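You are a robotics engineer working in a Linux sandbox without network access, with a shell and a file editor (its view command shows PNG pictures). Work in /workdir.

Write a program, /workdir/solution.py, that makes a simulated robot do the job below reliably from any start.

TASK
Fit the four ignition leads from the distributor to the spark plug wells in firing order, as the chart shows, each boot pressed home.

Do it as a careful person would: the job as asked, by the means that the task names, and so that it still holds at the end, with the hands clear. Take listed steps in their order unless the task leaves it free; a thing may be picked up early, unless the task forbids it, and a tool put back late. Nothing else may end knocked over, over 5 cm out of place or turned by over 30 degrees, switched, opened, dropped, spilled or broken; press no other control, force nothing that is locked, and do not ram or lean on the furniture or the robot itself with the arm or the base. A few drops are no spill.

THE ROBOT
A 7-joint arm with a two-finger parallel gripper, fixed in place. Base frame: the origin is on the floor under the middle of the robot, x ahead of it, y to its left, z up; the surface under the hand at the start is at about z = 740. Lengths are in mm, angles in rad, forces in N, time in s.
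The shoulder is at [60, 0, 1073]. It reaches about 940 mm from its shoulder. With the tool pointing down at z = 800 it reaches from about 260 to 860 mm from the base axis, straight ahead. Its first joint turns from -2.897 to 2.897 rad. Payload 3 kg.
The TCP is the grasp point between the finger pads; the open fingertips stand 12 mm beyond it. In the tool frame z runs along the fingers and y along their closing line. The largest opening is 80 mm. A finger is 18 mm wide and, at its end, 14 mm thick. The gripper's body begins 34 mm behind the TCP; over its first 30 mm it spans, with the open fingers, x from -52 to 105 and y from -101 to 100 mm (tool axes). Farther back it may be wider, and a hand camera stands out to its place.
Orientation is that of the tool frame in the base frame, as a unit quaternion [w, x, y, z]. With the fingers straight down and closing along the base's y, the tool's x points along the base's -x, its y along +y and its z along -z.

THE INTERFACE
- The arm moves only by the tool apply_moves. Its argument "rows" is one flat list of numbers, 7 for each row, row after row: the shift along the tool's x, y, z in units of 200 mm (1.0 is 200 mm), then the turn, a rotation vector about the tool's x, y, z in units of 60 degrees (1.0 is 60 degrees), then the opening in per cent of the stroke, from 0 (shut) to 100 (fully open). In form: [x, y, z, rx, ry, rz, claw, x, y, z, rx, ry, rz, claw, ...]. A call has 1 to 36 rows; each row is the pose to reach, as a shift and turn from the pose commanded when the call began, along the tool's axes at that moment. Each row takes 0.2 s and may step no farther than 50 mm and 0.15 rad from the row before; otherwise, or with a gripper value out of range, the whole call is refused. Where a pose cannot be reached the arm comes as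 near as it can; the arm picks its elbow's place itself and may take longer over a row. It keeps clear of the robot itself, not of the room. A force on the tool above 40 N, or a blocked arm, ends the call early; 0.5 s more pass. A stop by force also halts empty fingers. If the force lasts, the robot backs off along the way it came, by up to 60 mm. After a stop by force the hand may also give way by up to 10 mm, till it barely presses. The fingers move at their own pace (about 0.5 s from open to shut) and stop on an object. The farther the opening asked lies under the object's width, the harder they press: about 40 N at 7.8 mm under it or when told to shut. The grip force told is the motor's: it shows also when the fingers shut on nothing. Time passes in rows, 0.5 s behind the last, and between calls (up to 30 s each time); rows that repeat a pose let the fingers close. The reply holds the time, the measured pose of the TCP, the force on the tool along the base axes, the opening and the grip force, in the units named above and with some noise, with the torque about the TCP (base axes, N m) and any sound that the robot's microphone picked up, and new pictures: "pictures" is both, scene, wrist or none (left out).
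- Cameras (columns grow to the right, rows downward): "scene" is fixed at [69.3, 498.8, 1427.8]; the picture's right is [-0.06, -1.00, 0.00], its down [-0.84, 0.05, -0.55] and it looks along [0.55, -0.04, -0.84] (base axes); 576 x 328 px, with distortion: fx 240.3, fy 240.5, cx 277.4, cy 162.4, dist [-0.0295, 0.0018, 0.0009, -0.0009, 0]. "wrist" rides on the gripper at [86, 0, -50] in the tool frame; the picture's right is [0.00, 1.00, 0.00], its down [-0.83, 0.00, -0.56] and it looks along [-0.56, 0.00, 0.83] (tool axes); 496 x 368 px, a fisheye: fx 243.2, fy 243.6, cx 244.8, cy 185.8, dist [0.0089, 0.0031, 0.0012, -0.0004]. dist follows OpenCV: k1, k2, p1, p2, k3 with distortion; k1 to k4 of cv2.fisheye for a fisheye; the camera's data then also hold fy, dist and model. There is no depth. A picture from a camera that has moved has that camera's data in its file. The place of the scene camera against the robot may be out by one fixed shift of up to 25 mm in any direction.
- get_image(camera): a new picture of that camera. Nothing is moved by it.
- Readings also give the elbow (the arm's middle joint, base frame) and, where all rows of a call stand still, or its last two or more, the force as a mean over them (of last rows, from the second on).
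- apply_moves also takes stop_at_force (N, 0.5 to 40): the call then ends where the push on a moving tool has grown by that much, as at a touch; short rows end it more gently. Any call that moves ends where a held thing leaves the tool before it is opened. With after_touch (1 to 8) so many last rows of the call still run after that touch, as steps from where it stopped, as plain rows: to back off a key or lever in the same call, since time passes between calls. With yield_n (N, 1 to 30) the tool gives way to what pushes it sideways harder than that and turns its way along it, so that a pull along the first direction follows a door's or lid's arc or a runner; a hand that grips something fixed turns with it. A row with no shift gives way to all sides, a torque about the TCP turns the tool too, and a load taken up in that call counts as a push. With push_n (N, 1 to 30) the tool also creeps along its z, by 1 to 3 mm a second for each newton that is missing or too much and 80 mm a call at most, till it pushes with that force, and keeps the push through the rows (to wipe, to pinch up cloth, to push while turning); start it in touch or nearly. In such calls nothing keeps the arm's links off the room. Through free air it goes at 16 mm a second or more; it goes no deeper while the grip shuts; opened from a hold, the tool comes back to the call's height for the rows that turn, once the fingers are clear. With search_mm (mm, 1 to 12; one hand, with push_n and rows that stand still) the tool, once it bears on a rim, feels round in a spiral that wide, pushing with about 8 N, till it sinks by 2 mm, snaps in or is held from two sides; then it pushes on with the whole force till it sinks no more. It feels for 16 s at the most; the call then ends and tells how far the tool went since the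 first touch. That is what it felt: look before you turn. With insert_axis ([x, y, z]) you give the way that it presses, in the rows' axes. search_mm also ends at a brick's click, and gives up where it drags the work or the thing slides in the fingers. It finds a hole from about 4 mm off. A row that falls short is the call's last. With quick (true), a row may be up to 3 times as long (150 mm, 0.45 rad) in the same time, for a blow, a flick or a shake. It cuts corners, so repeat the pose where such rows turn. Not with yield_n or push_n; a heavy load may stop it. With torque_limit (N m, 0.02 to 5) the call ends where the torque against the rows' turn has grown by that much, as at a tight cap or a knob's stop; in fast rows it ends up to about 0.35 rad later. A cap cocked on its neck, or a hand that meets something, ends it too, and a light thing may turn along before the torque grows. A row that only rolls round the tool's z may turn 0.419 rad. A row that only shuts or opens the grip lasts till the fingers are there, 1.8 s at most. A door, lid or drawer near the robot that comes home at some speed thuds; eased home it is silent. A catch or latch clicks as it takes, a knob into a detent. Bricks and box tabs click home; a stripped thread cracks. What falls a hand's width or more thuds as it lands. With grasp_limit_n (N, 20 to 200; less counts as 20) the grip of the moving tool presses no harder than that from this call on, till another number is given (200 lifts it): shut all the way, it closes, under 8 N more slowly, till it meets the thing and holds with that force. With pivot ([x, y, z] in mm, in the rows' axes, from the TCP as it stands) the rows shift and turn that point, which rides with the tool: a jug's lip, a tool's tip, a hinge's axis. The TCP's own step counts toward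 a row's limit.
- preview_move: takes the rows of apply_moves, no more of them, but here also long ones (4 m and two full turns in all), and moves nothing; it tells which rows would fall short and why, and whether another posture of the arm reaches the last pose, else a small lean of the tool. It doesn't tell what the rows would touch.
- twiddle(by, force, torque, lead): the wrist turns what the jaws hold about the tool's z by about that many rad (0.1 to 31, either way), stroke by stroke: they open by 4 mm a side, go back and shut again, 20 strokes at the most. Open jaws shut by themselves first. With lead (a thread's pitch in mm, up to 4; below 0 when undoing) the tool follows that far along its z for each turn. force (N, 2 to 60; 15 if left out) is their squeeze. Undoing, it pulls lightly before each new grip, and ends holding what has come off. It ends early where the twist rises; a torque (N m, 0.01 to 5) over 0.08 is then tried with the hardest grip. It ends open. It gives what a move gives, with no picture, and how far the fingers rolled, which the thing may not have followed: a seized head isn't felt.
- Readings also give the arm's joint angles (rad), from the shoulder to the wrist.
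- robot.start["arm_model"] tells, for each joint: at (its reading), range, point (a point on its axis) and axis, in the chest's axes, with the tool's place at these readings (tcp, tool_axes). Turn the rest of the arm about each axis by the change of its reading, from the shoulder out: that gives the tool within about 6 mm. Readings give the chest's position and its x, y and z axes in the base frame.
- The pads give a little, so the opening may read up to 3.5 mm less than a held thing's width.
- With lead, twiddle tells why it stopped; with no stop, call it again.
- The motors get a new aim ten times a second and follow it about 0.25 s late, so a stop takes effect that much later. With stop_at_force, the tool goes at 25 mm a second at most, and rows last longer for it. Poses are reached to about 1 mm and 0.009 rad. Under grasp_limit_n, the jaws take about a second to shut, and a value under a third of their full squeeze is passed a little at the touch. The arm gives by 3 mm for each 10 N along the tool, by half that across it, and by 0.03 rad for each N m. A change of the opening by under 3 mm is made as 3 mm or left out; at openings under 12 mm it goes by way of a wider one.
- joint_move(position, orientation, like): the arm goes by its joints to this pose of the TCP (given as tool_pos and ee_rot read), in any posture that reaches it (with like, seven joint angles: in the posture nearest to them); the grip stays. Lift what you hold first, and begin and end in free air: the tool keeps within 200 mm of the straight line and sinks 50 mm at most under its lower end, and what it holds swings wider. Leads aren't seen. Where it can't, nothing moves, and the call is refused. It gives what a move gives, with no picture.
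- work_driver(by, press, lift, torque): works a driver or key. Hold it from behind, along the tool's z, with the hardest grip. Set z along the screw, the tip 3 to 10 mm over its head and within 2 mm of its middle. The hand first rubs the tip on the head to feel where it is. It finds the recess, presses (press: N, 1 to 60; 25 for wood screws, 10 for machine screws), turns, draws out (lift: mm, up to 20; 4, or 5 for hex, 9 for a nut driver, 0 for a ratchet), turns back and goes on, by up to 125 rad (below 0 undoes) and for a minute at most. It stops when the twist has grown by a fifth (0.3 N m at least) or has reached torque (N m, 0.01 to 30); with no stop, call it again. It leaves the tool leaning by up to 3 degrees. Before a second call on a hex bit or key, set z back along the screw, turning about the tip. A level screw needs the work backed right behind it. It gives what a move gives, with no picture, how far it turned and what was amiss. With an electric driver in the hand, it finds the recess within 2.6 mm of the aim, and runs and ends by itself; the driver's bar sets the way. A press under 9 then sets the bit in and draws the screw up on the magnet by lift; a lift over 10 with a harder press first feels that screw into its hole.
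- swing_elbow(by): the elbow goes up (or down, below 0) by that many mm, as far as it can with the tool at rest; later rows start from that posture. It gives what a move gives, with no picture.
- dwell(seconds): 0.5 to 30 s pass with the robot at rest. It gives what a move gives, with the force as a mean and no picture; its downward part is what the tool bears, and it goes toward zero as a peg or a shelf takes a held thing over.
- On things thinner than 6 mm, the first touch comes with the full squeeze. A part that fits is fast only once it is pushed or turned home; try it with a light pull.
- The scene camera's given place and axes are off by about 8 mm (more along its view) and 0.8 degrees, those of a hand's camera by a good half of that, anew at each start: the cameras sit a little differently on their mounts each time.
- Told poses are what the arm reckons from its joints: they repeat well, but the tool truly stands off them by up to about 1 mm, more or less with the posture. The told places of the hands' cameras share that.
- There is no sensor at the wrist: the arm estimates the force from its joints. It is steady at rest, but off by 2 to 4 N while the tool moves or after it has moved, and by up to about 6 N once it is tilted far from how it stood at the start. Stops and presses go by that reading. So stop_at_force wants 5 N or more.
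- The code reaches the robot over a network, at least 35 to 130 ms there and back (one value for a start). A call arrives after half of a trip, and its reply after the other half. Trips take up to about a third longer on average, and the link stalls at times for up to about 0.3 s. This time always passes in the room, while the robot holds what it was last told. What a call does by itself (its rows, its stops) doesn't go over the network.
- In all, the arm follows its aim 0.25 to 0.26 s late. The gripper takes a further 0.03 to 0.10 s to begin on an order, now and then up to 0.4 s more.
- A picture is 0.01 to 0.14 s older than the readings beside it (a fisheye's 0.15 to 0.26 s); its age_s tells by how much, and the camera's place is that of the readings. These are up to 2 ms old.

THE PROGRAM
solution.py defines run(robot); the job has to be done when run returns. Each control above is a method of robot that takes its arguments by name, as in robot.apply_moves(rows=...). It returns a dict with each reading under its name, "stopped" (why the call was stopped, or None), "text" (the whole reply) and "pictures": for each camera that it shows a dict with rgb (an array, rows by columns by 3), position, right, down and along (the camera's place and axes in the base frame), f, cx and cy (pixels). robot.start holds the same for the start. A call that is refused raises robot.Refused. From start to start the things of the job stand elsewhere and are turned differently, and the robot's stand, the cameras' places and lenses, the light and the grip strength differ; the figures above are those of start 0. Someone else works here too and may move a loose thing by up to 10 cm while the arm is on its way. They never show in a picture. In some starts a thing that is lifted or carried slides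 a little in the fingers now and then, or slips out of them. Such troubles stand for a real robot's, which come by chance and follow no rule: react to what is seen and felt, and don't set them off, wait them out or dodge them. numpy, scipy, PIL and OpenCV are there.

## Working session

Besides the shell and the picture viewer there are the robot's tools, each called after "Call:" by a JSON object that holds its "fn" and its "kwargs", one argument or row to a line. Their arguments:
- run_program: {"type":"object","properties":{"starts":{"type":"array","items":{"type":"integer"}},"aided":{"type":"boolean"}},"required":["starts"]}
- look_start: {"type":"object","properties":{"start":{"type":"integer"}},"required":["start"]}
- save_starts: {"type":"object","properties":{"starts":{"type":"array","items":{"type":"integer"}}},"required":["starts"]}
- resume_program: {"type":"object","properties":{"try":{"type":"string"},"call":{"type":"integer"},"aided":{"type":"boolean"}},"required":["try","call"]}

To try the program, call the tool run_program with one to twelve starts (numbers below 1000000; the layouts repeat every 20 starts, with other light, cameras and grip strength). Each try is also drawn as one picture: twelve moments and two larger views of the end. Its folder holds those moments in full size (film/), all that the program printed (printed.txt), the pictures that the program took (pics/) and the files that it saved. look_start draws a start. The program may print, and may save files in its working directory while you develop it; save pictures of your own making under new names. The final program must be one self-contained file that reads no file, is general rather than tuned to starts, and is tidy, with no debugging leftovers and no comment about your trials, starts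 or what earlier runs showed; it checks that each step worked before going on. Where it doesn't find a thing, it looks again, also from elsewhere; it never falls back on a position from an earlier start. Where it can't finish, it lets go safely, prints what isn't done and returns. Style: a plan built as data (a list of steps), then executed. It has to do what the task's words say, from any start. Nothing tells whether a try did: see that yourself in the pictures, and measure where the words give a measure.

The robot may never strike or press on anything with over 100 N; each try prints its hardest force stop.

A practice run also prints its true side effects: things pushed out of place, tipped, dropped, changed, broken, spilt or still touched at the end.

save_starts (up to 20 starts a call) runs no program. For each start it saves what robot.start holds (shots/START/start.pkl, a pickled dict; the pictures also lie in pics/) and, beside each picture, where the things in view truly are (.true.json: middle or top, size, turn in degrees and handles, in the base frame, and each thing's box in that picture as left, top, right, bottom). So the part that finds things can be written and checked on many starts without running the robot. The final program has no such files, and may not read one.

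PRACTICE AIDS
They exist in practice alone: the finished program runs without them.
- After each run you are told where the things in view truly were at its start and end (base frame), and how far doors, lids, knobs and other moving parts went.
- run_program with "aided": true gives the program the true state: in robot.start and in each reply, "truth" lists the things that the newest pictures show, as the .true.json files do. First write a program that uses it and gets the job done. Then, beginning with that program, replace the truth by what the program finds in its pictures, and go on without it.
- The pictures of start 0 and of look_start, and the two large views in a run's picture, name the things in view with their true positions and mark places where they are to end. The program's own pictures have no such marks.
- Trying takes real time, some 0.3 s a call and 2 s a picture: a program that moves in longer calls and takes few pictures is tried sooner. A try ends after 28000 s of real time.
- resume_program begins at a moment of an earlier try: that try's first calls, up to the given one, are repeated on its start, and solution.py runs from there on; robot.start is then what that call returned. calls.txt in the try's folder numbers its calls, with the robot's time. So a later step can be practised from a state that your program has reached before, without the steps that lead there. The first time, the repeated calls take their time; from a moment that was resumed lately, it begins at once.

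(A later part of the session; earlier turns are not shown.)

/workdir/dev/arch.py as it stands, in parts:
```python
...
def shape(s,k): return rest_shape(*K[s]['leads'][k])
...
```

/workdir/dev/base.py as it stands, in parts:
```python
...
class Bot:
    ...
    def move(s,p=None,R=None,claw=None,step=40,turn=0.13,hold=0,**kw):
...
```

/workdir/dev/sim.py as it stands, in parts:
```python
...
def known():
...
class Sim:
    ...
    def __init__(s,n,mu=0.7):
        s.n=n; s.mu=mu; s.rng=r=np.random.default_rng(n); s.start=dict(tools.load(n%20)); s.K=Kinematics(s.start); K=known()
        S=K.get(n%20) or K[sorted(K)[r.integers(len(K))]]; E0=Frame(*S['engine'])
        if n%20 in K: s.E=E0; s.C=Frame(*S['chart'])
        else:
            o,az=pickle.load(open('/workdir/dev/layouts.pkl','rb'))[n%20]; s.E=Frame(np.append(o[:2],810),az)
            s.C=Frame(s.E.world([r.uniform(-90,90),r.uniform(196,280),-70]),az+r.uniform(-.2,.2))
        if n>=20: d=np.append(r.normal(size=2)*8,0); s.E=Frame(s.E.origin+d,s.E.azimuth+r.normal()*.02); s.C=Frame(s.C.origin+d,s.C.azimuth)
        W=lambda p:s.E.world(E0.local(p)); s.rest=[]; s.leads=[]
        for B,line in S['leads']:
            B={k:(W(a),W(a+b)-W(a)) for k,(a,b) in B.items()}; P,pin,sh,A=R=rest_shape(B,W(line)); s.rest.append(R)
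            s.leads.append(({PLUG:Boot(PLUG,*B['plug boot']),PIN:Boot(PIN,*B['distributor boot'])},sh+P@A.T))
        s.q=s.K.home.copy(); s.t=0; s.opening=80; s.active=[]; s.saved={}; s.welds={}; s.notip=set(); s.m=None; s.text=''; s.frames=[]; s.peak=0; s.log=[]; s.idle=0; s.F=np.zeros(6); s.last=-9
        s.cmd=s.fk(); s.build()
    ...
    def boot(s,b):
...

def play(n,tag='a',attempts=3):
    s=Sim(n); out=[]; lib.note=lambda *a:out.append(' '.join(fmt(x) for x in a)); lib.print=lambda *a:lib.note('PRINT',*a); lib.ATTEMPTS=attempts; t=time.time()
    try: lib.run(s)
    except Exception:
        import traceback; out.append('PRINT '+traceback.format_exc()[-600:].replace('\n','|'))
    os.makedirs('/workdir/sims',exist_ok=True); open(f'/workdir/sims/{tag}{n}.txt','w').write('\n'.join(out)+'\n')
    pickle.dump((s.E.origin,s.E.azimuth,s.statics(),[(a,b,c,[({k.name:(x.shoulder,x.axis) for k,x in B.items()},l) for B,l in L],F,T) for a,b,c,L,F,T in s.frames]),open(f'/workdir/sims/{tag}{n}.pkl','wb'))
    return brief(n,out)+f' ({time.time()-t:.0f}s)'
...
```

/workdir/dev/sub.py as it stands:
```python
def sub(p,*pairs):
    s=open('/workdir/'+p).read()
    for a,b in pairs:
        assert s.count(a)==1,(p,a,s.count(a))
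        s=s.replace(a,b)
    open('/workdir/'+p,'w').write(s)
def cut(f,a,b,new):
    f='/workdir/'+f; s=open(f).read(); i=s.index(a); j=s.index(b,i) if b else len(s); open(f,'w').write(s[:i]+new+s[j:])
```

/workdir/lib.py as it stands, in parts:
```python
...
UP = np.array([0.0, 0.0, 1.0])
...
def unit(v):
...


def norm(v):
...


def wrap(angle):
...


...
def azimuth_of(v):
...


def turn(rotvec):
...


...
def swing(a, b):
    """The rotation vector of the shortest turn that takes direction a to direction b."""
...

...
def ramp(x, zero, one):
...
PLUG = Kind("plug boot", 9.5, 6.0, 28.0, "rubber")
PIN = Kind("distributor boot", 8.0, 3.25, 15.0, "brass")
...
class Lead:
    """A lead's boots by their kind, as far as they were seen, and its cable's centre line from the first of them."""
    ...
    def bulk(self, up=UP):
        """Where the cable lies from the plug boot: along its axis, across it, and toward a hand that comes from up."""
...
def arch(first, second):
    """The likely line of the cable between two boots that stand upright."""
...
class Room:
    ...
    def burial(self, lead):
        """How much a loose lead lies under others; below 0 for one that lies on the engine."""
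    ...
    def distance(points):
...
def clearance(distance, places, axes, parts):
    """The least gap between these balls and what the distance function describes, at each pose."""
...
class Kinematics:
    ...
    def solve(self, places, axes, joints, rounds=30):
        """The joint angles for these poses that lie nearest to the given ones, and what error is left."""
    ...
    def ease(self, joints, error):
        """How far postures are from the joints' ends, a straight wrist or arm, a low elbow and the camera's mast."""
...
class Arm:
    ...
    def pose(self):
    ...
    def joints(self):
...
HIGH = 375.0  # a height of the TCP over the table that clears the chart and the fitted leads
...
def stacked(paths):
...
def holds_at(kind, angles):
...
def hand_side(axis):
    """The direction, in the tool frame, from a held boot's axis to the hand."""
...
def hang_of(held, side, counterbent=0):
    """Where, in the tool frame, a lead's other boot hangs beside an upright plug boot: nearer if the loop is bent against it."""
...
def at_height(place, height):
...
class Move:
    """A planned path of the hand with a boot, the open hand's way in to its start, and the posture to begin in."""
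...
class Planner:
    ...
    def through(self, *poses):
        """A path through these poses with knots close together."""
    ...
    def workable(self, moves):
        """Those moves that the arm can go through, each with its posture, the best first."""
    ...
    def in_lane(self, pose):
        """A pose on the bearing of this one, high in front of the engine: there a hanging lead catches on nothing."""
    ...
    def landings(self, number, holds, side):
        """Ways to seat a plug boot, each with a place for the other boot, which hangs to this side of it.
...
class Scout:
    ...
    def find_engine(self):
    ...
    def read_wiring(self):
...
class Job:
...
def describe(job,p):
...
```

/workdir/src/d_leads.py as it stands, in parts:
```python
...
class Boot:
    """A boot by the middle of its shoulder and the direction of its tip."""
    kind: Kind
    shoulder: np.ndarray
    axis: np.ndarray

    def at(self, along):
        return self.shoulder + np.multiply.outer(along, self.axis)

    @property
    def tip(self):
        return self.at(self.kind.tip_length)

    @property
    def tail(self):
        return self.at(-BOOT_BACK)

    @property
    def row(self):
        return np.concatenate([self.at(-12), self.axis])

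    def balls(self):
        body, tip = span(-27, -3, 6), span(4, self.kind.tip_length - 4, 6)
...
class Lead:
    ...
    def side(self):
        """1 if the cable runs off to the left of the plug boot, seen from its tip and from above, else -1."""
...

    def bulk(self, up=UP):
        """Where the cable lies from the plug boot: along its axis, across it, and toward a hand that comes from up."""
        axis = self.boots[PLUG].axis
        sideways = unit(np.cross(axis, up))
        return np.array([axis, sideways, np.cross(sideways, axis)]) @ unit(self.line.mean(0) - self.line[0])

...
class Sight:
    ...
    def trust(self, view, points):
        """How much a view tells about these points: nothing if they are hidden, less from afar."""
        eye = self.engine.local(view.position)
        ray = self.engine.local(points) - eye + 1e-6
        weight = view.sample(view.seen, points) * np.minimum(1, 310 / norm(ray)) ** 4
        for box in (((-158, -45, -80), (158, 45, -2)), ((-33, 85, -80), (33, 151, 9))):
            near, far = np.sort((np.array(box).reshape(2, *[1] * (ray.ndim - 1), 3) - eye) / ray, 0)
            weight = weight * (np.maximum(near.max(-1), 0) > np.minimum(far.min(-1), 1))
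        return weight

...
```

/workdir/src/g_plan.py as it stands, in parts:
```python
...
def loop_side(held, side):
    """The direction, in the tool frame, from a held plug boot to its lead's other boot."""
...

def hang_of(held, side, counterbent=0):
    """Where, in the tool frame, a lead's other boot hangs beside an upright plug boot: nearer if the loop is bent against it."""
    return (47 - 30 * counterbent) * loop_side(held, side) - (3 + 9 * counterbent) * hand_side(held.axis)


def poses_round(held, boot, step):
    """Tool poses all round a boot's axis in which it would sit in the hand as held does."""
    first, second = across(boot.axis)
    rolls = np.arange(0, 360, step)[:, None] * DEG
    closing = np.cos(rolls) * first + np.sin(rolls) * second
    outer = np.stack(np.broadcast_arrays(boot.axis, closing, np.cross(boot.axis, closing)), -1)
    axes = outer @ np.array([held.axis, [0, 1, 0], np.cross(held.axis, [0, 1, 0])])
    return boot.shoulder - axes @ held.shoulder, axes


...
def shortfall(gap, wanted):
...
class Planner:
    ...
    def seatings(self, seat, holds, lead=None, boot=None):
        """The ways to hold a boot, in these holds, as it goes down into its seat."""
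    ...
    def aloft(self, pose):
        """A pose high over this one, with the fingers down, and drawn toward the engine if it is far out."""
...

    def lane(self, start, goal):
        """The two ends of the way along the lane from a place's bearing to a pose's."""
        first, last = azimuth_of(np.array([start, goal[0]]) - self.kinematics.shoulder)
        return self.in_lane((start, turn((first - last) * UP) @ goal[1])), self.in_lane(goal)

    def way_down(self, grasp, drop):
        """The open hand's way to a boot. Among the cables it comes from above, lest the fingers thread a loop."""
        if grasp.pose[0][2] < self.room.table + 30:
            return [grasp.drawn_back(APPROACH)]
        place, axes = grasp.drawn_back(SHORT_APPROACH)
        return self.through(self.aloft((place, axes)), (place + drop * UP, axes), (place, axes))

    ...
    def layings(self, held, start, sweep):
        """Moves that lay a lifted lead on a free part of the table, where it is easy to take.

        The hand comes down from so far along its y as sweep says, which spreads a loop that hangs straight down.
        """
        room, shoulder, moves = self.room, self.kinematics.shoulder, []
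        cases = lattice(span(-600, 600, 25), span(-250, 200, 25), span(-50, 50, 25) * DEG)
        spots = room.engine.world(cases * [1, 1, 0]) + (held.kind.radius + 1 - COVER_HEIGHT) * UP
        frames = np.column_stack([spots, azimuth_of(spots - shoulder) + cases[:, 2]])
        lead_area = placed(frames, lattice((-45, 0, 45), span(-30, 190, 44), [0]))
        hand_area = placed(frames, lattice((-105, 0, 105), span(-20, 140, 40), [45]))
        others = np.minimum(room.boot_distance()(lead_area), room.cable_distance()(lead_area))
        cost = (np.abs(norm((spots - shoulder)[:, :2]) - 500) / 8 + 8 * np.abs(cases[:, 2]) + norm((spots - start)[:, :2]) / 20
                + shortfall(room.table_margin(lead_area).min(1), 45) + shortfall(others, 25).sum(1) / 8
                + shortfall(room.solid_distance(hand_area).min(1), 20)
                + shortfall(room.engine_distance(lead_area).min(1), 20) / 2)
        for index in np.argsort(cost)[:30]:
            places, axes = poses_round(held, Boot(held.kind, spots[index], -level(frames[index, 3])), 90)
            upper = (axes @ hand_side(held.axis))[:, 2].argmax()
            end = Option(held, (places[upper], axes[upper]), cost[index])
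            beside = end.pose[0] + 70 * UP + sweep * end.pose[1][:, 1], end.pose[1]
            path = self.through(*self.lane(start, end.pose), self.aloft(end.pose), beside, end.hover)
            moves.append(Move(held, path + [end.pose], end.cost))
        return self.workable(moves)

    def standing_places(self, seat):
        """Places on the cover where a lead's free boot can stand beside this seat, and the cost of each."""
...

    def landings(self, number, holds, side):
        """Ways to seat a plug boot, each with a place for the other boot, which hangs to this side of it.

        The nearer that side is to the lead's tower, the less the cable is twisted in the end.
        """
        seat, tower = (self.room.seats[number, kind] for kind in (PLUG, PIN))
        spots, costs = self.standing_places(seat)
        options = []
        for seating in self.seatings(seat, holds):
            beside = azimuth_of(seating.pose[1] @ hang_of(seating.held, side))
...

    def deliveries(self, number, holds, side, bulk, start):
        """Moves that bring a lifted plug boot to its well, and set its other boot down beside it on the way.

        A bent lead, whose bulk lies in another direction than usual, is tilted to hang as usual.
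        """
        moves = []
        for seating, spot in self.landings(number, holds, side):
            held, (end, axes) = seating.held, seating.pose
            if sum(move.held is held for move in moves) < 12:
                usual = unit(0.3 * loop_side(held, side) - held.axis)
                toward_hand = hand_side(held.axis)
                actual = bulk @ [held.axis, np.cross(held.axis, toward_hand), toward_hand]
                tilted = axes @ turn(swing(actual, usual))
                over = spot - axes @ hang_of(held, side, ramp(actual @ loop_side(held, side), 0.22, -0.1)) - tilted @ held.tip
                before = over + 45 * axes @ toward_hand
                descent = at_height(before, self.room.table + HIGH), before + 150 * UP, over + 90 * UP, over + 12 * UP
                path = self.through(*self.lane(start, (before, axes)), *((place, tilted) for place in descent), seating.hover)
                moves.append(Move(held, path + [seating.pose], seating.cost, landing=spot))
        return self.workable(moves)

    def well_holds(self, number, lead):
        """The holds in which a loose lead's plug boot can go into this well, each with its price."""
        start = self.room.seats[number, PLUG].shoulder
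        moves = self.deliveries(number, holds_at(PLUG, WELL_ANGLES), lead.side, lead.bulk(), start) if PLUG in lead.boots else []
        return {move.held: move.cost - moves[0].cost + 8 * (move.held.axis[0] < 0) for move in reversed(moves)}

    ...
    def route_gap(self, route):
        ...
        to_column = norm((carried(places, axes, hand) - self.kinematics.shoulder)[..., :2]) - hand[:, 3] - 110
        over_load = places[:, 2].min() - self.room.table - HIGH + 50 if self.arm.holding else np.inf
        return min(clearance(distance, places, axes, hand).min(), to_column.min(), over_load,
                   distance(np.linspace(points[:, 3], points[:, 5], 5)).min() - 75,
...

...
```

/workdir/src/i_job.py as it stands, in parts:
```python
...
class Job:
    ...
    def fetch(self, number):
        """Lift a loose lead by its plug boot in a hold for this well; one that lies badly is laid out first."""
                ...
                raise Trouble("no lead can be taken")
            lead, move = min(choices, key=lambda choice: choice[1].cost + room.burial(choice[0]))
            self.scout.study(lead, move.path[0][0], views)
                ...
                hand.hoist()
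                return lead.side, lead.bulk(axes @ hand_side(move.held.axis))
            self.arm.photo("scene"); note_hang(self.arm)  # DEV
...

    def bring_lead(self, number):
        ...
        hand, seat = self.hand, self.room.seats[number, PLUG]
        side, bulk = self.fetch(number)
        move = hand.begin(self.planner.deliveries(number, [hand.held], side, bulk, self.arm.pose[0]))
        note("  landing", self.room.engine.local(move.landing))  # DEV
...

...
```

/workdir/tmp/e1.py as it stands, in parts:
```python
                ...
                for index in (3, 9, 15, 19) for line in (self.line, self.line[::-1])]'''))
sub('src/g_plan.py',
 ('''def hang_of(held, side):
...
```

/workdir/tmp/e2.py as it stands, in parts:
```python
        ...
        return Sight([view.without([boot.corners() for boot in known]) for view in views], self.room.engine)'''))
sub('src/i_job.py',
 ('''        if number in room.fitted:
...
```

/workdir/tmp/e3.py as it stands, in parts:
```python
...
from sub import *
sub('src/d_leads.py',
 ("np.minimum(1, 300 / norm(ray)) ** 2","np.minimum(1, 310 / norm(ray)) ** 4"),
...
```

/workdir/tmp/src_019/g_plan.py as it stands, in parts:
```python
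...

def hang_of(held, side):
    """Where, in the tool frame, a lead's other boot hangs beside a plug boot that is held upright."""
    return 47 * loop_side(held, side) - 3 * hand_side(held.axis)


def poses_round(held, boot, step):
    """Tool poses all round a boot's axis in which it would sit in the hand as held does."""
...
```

```bash
cd /workdir && cat > tmp/e4.py <<'EOF'
import sys; sys.path.insert(0,'/workdir/dev')
from sub import *
sub('src/d_leads.py',("np.minimum(1, 310 / norm(ray)) ** 4","np.maximum(ramp(norm(ray), 540, 320), 0.08)"))
EOF
python tmp/e4.py && python build.py lib && cd dev && cat > t34.py <<'EOF'
from sim import *
import sim
old=lib.Planner.workable
def w(self,moves):
    before=[m.cost for m in moves]; r=old(self,moves)
    if moves and moves[0].landing is not None and 'fourth' in lib.TAG[0] and len(moves)<=12:
        for m,c in zip(moves,before):
            pl,ax=stacked([m.poses]); q=m.joints[None]; es=[]
            for k in range(pl.shape[1]):
                q,e=self.kinematics.solve(pl[:,k],ax[:,k],q,3); es.append(self.kinematics.ease(q,e)[0])
            print(round(c),round(m.cost) if np.isfinite(m.cost) else 'inf',describe(self,m.path[0]),describe(self,m.path[-1]),''.join(str(int(np.clip(e*20,0,9))) for e in es))
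    return r
lib.Planner.workable=w
print(play(int(sys.argv[1]),'x')[-150:])
EOF
(python t34.py 5 > ../tmp/o5.txt &  python t34.py 3 > ../tmp/o3.txt; wait); cat ../tmp/o5.txt ../tmp/o3.txt
```

```text
11 inf [297, -125, 395] h-35 t[0, 0] [-40, -7, 19] h8 t[0, -40] 99999999999999999985320022233310
16 inf [297, -125, 395] h-27 t[0, 0] [-39, -7, 19] h15 t[0, -40] 99999999999999999984200234543100
20 inf [297, -125, 395] h-60 t[0, 0] [-43, -7, 19] h-15 t[0, -40] 999999999999999998764332100000012
100 inf [297, -125, 395] h-19 t[0, 0] [-38, -7, 19] h23 t[0, -40] 99999999999999999973101340431000
102 inf [297, -125, 395] h-68 t[0, 0] [-44, -7, 19] h-22 t[0, -40] 999999999999999987654332222211112
124 124 [297, -125, 395] h15 t[0, 0] [-35, -4, 19] h53 t[0, -40] 99999999999999999887544444456678
139 inf [297, -125, 395] h-2 t[0, 0] [-37, -6, 19] h38 t[0, -40] 9999999999999999985310100012345
142 inf [297, -125, 395] h162 t[0, 0] [-44, 7, 19] h-157 t[0, -40] 9998888777776778899991579999999999
146 155 [297, -125, 395] h7 t[0, 0] [-36, -5, 19] h45 t[0, -40] 99999999999999999865321112234456
158 inf [297, -125, 395] h-10 t[0, 0] [-37, -6, 19] h30 t[0, -40] 2110000000000000011112201210023
159 159 [297, -125, 395] h90 t[0, 0] [-35, 4, 19] h128 t[0, -40] 999999999999999999999999999999999
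188 inf [297, -125, 395] h168 t[0, 0] [-45, 6, 19] h-150 t[0, -40] 76666555554444556677880157888888899
1P c7a40 c9a40 |1D c6a50 |2P c4a45 c6a45 |2D c5a50 |3P c12a-70 c5a-70 |3D c14a50 |4P c39a90 c6a90 c7a40 c124a40 F7@454 F7@455 F8@462 |4D c21a40 (124s)
16 inf [265, -129, 395] h-46 t[0, 0] [-42, -7, 19] h-7 t[0, -45] 7665543322110000000000000000002420
19 inf [265, -129, 395] h-21 t[0, 0] [-39, -7, 19] h15 t[0, -45] 999999999999999995010000011000000
20 inf [265, -129, 395] h-30 t[0, 0] [-40, -7, 19] h8 t[0, -45] 9999999999999999997421000001220000
20 inf [265, -129, 395] h-38 t[0, 0] [-41, -7, 19] h0 t[0, -45] 9999999999999999998654435543000000
76 inf [265, -129, 395] h-62 t[0, 0] [-44, -7, 19] h-22 t[0, -45] 54321000000000000000000000000000000
79 inf [265, -129, 395] h-13 t[0, 0] [-38, -7, 19] h23 t[0, -45] 999999999999999983133222100000000
144 inf [265, -129, 395] h-5 t[0, 0] [-37, -6, 19] h30 t[0, -45] 999999999999999972245300000000000
144 153 [265, -129, 395] h4 t[0, 0] [-37, -6, 19] h38 t[0, -45] 999999999999999998311245676545412
144 inf [265, -129, 395] h-69 t[0, 0] [-45, -6, 19] h-30 t[0, -45] 54321000000000000000000000000000000
171 inf [265, -129, 395] h169 t[0, 0] [-44, 7, 19] h-157 t[0, -45] 766666665555555555500000000000000000
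182 182 [265, -129, 395] h97 t[0, 0] [-35, 4, 19] h128 t[0, -45] 999999999999999999999999999999999
186 inf [265, -129, 395] h12 t[0, 0] [-36, -5, 19] h45 t[0, -45] 99999999999999997110134676536300
50 F13@411 F9@412 |4P c39a90 c5a90 c9a45 c153a45 F46@559 !arm was stopped: force pas F9@577 |4P !no lead can be taken |4P !no lead can be taken (141s)
```

```bash
cd /workdir/dev && cat > t35.py <<'EOF'
from sim import *
lib.note=lambda *a:None
def one(n):
    s=Sim(n); job=lib.Job(s); job.scout.find_engine(); job.scout.read_wiring(); P=job.planner; room=job.room; out=[]
    for number in range(4):
        res=[]
        for held in holds_at(PLUG,[40,45])[1::2]+holds_at(PLUG,[-70])[1:]:
            L=P.landings(number,[held],-1)[:12]; r=[]
            for variant in range(5):
                moves=[]
                for seating,spot in L:
                    end,axes=seating.pose; over=spot-axes@hang_of(held,-1)-axes@held.tip; before=over+45*axes@hand_side(held.axis)
                    descent=[(p,axes) for p in(at_height(before,room.table+HIGH),before+150*UP,over+90*UP,over+12*UP)]
                    lane=P.in_lane((before,axes))
                    first=[[lane],[(lane[0],axes)],[(at_height(lane[0],room.table+HIGH),lane[1])],[(descent[0][0]+40*UP,lane[1])],[]][variant]
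                    moves.append(Move(held,P.through(*first,*descent,seating.hover)+[seating.pose],seating.cost))
                W=P.workable(moves); r.append(min(round(W[0].cost-L[0][0].cost),99) if W else 99)
            res.append(','.join(map(str,r)) if max(r)>6 else '.')
        out.append(' '.join(res))
        room.fitted[number]=Lead({k:room.seats[number,k] for k in(PLUG,PIN)},arch(room.seats[number,PLUG],room.seats[number,PIN]))
    return f"{n} r{norm((room.sockets-P.kinematics.shoulder)[:,:2]).min():.0f} "+' | '.join(out)
from multiprocessing import Pool
known()
with Pool(2) as p:
    for r in p.imap(one,range(20)): print(r,flush=True)
EOF
time python t35.py
```

```text
0 r463 . . 7,7,9,7,4 | . . . | . . . | . . .
1 r563 . . . | . . . | . . . | . . .
2 r496 . . . | . . 8,8,8,8,9 | . . . | . . .
3 r563 . . . | . . . | . . . | . . .
4 r612 . . . | 11,11,11,11,11 15,15,15,16,16 . | . . . | . . .
5 r513 . . . | . . . | . . . | 5,7,5,1,0 . .
6 r495 . . . | . . . | . . . | . . .
7 r463 . . 7,7,9,7,4 | . . . | . . . | . . .
8 r462 . . 7,7,9,7,4 | . . . | . . . | . . .
9 r464 . . 99,7,99,13,4 | . . . | . . . | . . 37,3,99,32,0
10 r513 . . . | . . . | . . . | . . .
11 r614 . . . | 7,7,7,7,7 9,11,9,11,11 . | . . . | . . .
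12 r614 . . . | 11,11,11,11,11 11,11,11,11,11 . | . . . | . . .
13 r463 . . 5,7,5,3,1 | . . . | . . . | . . .
14 r562 . . . | . . . | . . . | . . .
15 r512 . . . | . . . | . . . | . . .
16 r469 . . . | . . . | . . . | . . .
17 r525 . . . | . . 9,9,9,9,9 | . . . | . . .
18 r561 . . . | . . 7,7,7,7,8 | . . . | . . .
19 r529 . . . | . . . | . . . | . . .
real	0m58.038s
user	1m53.577s
sys	0m0.147s
```

```bash
cd /workdir && cat > tmp/e5.py <<'EOF'
import sys; sys.path.insert(0,'/workdir/dev')
from sub import *
cut('src/g_plan.py',"    def lane(self, start, goal):","    def way_down(","")
sub('src/g_plan.py',
 ("self.through(*self.lane(start, end.pose), self.aloft(end.pose), beside, end.hover)","self.through(self.in_lane(end.pose), self.aloft(end.pose), beside, end.hover)"),
 ('''                path = self.through(*self.lane(start, (before, axes)), *((place, tilted) for place in descent), seating.hover)
                moves.append(Move(held, path + [seating.pose], seating.cost, landing=spot))
''','''                start, down = self.in_lane((before, axes))
                for first, price in ((down, 0), (tilted, 6)):
                    path = self.through((start, first), *((place, tilted) for place in descent), seating.hover)
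                    moves.append(Move(held, path + [seating.pose], seating.cost + price, landing=spot))
'''),
 ("held, (end, axes) = seating.held, seating.pose","held, axes = seating.held, seating.pose[1]"),
 ("for move in moves) < 12:","for move in moves) < 20:"),
 ("def deliveries(self, number, holds, side, bulk, start):","def deliveries(self, number, holds, side, bulk):"),
 ("        start = self.room.seats[number, PLUG].shoulder\n",""),
 ("lead.side, lead.bulk(), start)","lead.side, lead.bulk())"),
 ('''        over_load = places[:, 2].min() - self.room.table - HIGH + 50 if self.arm.holding else np.inf
        return min(clearance(distance, places, axes, hand).min(), to_column.min(), over_load,''',
  '''        to_load = min(places[:, 2].min() - self.room.table - HIGH + 50, 15 + distance(places - 190 * UP).min() / 4)
        return min(clearance(distance, places, axes, hand).min(), to_column.min(), to_load if self.arm.holding else np.inf,'''))
sub('src/i_job.py',("side, bulk, self.arm.pose[0]))","side, bulk))"))
EOF
python tmp/e5.py && python build.py lib && python build.py dev && cd dev && sed -i 's/attempts=3)/attempts=6)/' sim.py && python ts.py 019 && (nohup python sim.py c 0:20 > ../tmp/simc.txt 2>&1 &)
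```

```text
019_20 . . . . .
019_22 . . . . . .
019_23 . . 63:[pd-1,pd-1,p1]>pd,pd,p T6 e4 . . . . 150:[pd-1]>pd T2 e7 177:[p1]>p T2 e3 225:[]>pd,pd,p T3 e170
019_24 15:[pd-1,pd-1,pd-1,pd-1]>pd,pd,pd,pd T8 e6 . . . . . 142:[pd-1,pd-1]>pd,pd T5 e2 183:[pd-1,pd-1]>pd,pd T6 e3 218:[pd-1]>pd T4 e1 227:[pd-1]>pd T4 e5
019_25 . 34:[pd-1,pd-1,d1]>pd,pd,pd T6 e6 . 70:[pd1,pd-1,pd-1]>pd,pd,pd T6 e6 . . . . .
019_26 . . . . . .
019_27 . . . . . .
019_29 . 47:[pd-1,pd1,pd-1,p-1]>pd,pd,pd,pd T8 e12 . . . . .
019_31 . . . 57:[pd-1,pd-1]>pd,pd,pd T6 e9 . . . .
019_32 . . . 63:[pd-1,pd-1]>pd,pd T4 e6 82:[pd-1]>pd T2 e5 . . . . .
019_34 . . . . .
019_38 . . . . .
```

```bash
cd /workdir && pkill -f sim.py; cat tmp/simc.txt; cat > tmp/e6.py <<'EOF'
import sys; sys.path.insert(0,'/workdir/dev')
from sub import *
cut('src/g_plan.py',"def hang_of(held","def poses_round(",'''def hang_of(held, side):
    """Where, in the tool frame, a lead's other boot hangs beside a plug boot that is held upright."""
    return 47 * loop_side(held, side) - 3 * hand_side(held.axis)


''')
cut('src/g_plan.py',"    def landings(self","    def deliveries(",'''    def landings(self, number, holds, lead):
        """Ways to seat a lead's plug boot, each with a place for the other boot, which hangs beside it.

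        The nearer that side is to the lead's tower, the less the cable is twisted in the end.
        A boot that huddles against the plug boot can only be taken from its own side.
        """
        seat, tower = (self.room.seats[number, kind] for kind in (PLUG, PIN))
        spots, costs = self.standing_places(seat)
        approaches = np.array([(azimuth_of(-way.pose[1][:, 2]), way.cost) for way in self.seatings(seat, holds_at(PLUG, [50]))] or [(0, 0)])
        options = []
        for seating in self.seatings(seat, holds):
            hang = hang_of(seating.held, lead.side)
            beside, huddled = azimuth_of(np.array([hang, hang - 35 * hand_side(seating.held.axis)]) @ seating.pose[1].T)
            cost = (costs + 30 * shortfall(0.05, np.abs(wrap(azimuth_of(spots - seat.shoulder) - beside)))
                    + 6 * abs(wrap(azimuth_of(tower.shoulder - seat.shoulder) - beside))
                    + lead.huddling * np.min(approaches[:, 1] + 60 * shortfall(0.2, np.abs(wrap(approaches[:, 0] - huddled)))))
            options.append((replace(seating, cost=seating.cost + cost.min()), spots[cost.argmin()]))
        return sorted(options, key=lambda pair: pair[0].cost)

''')
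sub('src/g_plan.py',
 ("hang_of(held, side, ramp(actual @ loop_side(held, side), 0.22, -0.1))","hang_of(held, lead.side)"),
 ('''                actual = bulk @ [held.axis, np.cross(held.axis, toward_hand), toward_hand]
                tilted = axes @ turn(swing(actual, usual))
''','''                tilted = axes @ turn(swing(lead.bulk(up) @ [held.axis, np.cross(held.axis, toward_hand), toward_hand], usual))
'''),
 ("unit(0.3 * loop_side(held, side) - held.axis)","unit(0.3 * loop_side(held, lead.side) - held.axis)"),
 ("def deliveries(self, number, holds, side, bulk):","def deliveries(self, number, holds, lead, up=UP):"),
 ("        A bent lead, whose bulk lies in another direction than usual, is tilted to hang as usual.","        The lead is given as it lay, and up as the side it was taken from. A bent one is tilted to hang as usual."),
 ("self.landings(number, holds, side)","self.landings(number, holds, lead)"),
 ("lead.side, lead.bulk())","lead)"))
sub('src/d_leads.py',
 ('''    def bulk(self, up=UP):''','''    @property
    def huddling(self):
        """How surely (0 to 1) the boots will hang close together, as they do where the loop is bent toward the plug boot."""
        return ramp(self.side * self.bulk()[1], 0.15, 0) if self.is_relaxed else 0

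    def bulk(self, up=UP):'''))
sub('src/i_job.py',
 ("                return lead.side, lead.bulk(axes @ hand_side(move.held.axis))","                return lead, axes @ hand_side(move.held.axis)"),
 ("side, bulk = self.fetch(number)","lead, up = self.fetch(number)"),
 ("[hand.held], side, bulk))","[hand.held], lead, up))"),
 ("room.burial(choice[0]))","room.burial(choice[0]) - 45 * choice[0].huddling)"))
EOF
python tmp/e6.py && python build.py lib && python build.py dev && cd dev && python sim.py c 3 4 9 14 23 24 29 34
```

```text
4 OK |1P c7a45 c22a45 F23@44 |1D c34a30 |2P c21a-70 c28a-70 |2D c19a50 |3P c12a-70 c6a-70 |3D c45a40 |4P c40a110 c6a110 c4a45 c22a45 |4D c51a40 F38@470 F29@471 (115s)
3 OK |1P c39a90 c14a90 c4a45 c12a45 |1D c8a50 |2P c28a-70 c23a-70 |2D c16a40 |3P c39a90 c14a90 c39a90 c14a90 c4a40 c5a40 F50@407 !arm was stopped: force pas c18a40 |3P c40a-70 c14a-70 c39a90 c16a90 c4a45 c5a45 |3D c43a40 F12@642 F25@643 F20@652 |4P c39a90 c5a90 c9a45 c19a45 |4D c48a30 (183s)
14 OK |1P c30a-70 c41a-70 |1D c41a30 |2P c10a45 c13a45 |2D c12a50 |3P c12a-70 c6a-70 |3D c31a50 |4P c17a-70 c27a-70 |4D c10a50 (90s)
9 OK |1P c39a90 c22a90 c7a40 c9a40 |1D c3a50 |2P c36a40 F151@180 !lead slipped out of finger |2P c45a-90 c20a-90 c26a40 F40@276 !fingers did not close on p |2P c39a90 c9a90 c4a45 c10a45 |2D c6a50 |3P c38a45 !fingers did not close on p |3P c54a-90 c20a-90 c91a90 c17a90 c48a-80 c58a-80 |3D c13a40 F13@688 |4P c4a45 c10a45 |4D c13a50 (171s)
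23 OK |1P c39a90 c15a90 c4a45 c12a45 |1D c5a50 |2P c25a-70 c23a-70 |2D c18a40 |3P c39a90 c15a90 c39a90 c15a90 c4a45 c5a45 |3D c40a40 |4P c39a90 c4a90 c10a45 c19a45 |4D c51a-60 F7@612 (139s)
24 OK |1P c7a45 c22a45 |1D c125a-75 F8@74 F40@75 !arm was stopped: force pas F46@76 F6@77 |1D c4a50 c35a50 !boot is not home yet |1D c20a-70 c21a-70 !boot is not home yet |1D c19a60 |2P c18a-70 c27a-70 |2D c58a40 |3P c40a110 c24a110 c61a-70 !fingers did not close on p |3P c90a-125 c26a-125 F28@530 F21@531 c40a-110 c8a-110 c13a40 c56a40 |3D c194a-75 F7@688 !fingers did not close on d |3D c73a-60 |4P c4a40 c17a40 |4D c14a60 (169s)
29 OK |1P c39a90 c22a90 c7a40 c9a40 |1D c3a50 |2P c23a45 F51@181 !fingers did not close on p |2P c40a-110 c12a-110 c4a45 c7a45 |2D c4a50 |3P c42a40 !fingers did not close on p |3P c54a90 c24a90 c52a40 F111@462 !lead slipped out of finger |3P c54a-90 c17a-90 c49a45 F6@557 !lead slipped out of finger |3P c18a45 c23a45 |3D c65a40 F28@666 F14@667 |4P c4a45 c10a45 |4D c19a40 (165s)
Still running in the background as job /tmp/bash_jobs.1000/c1cd7bab574b (pid 10100).
```

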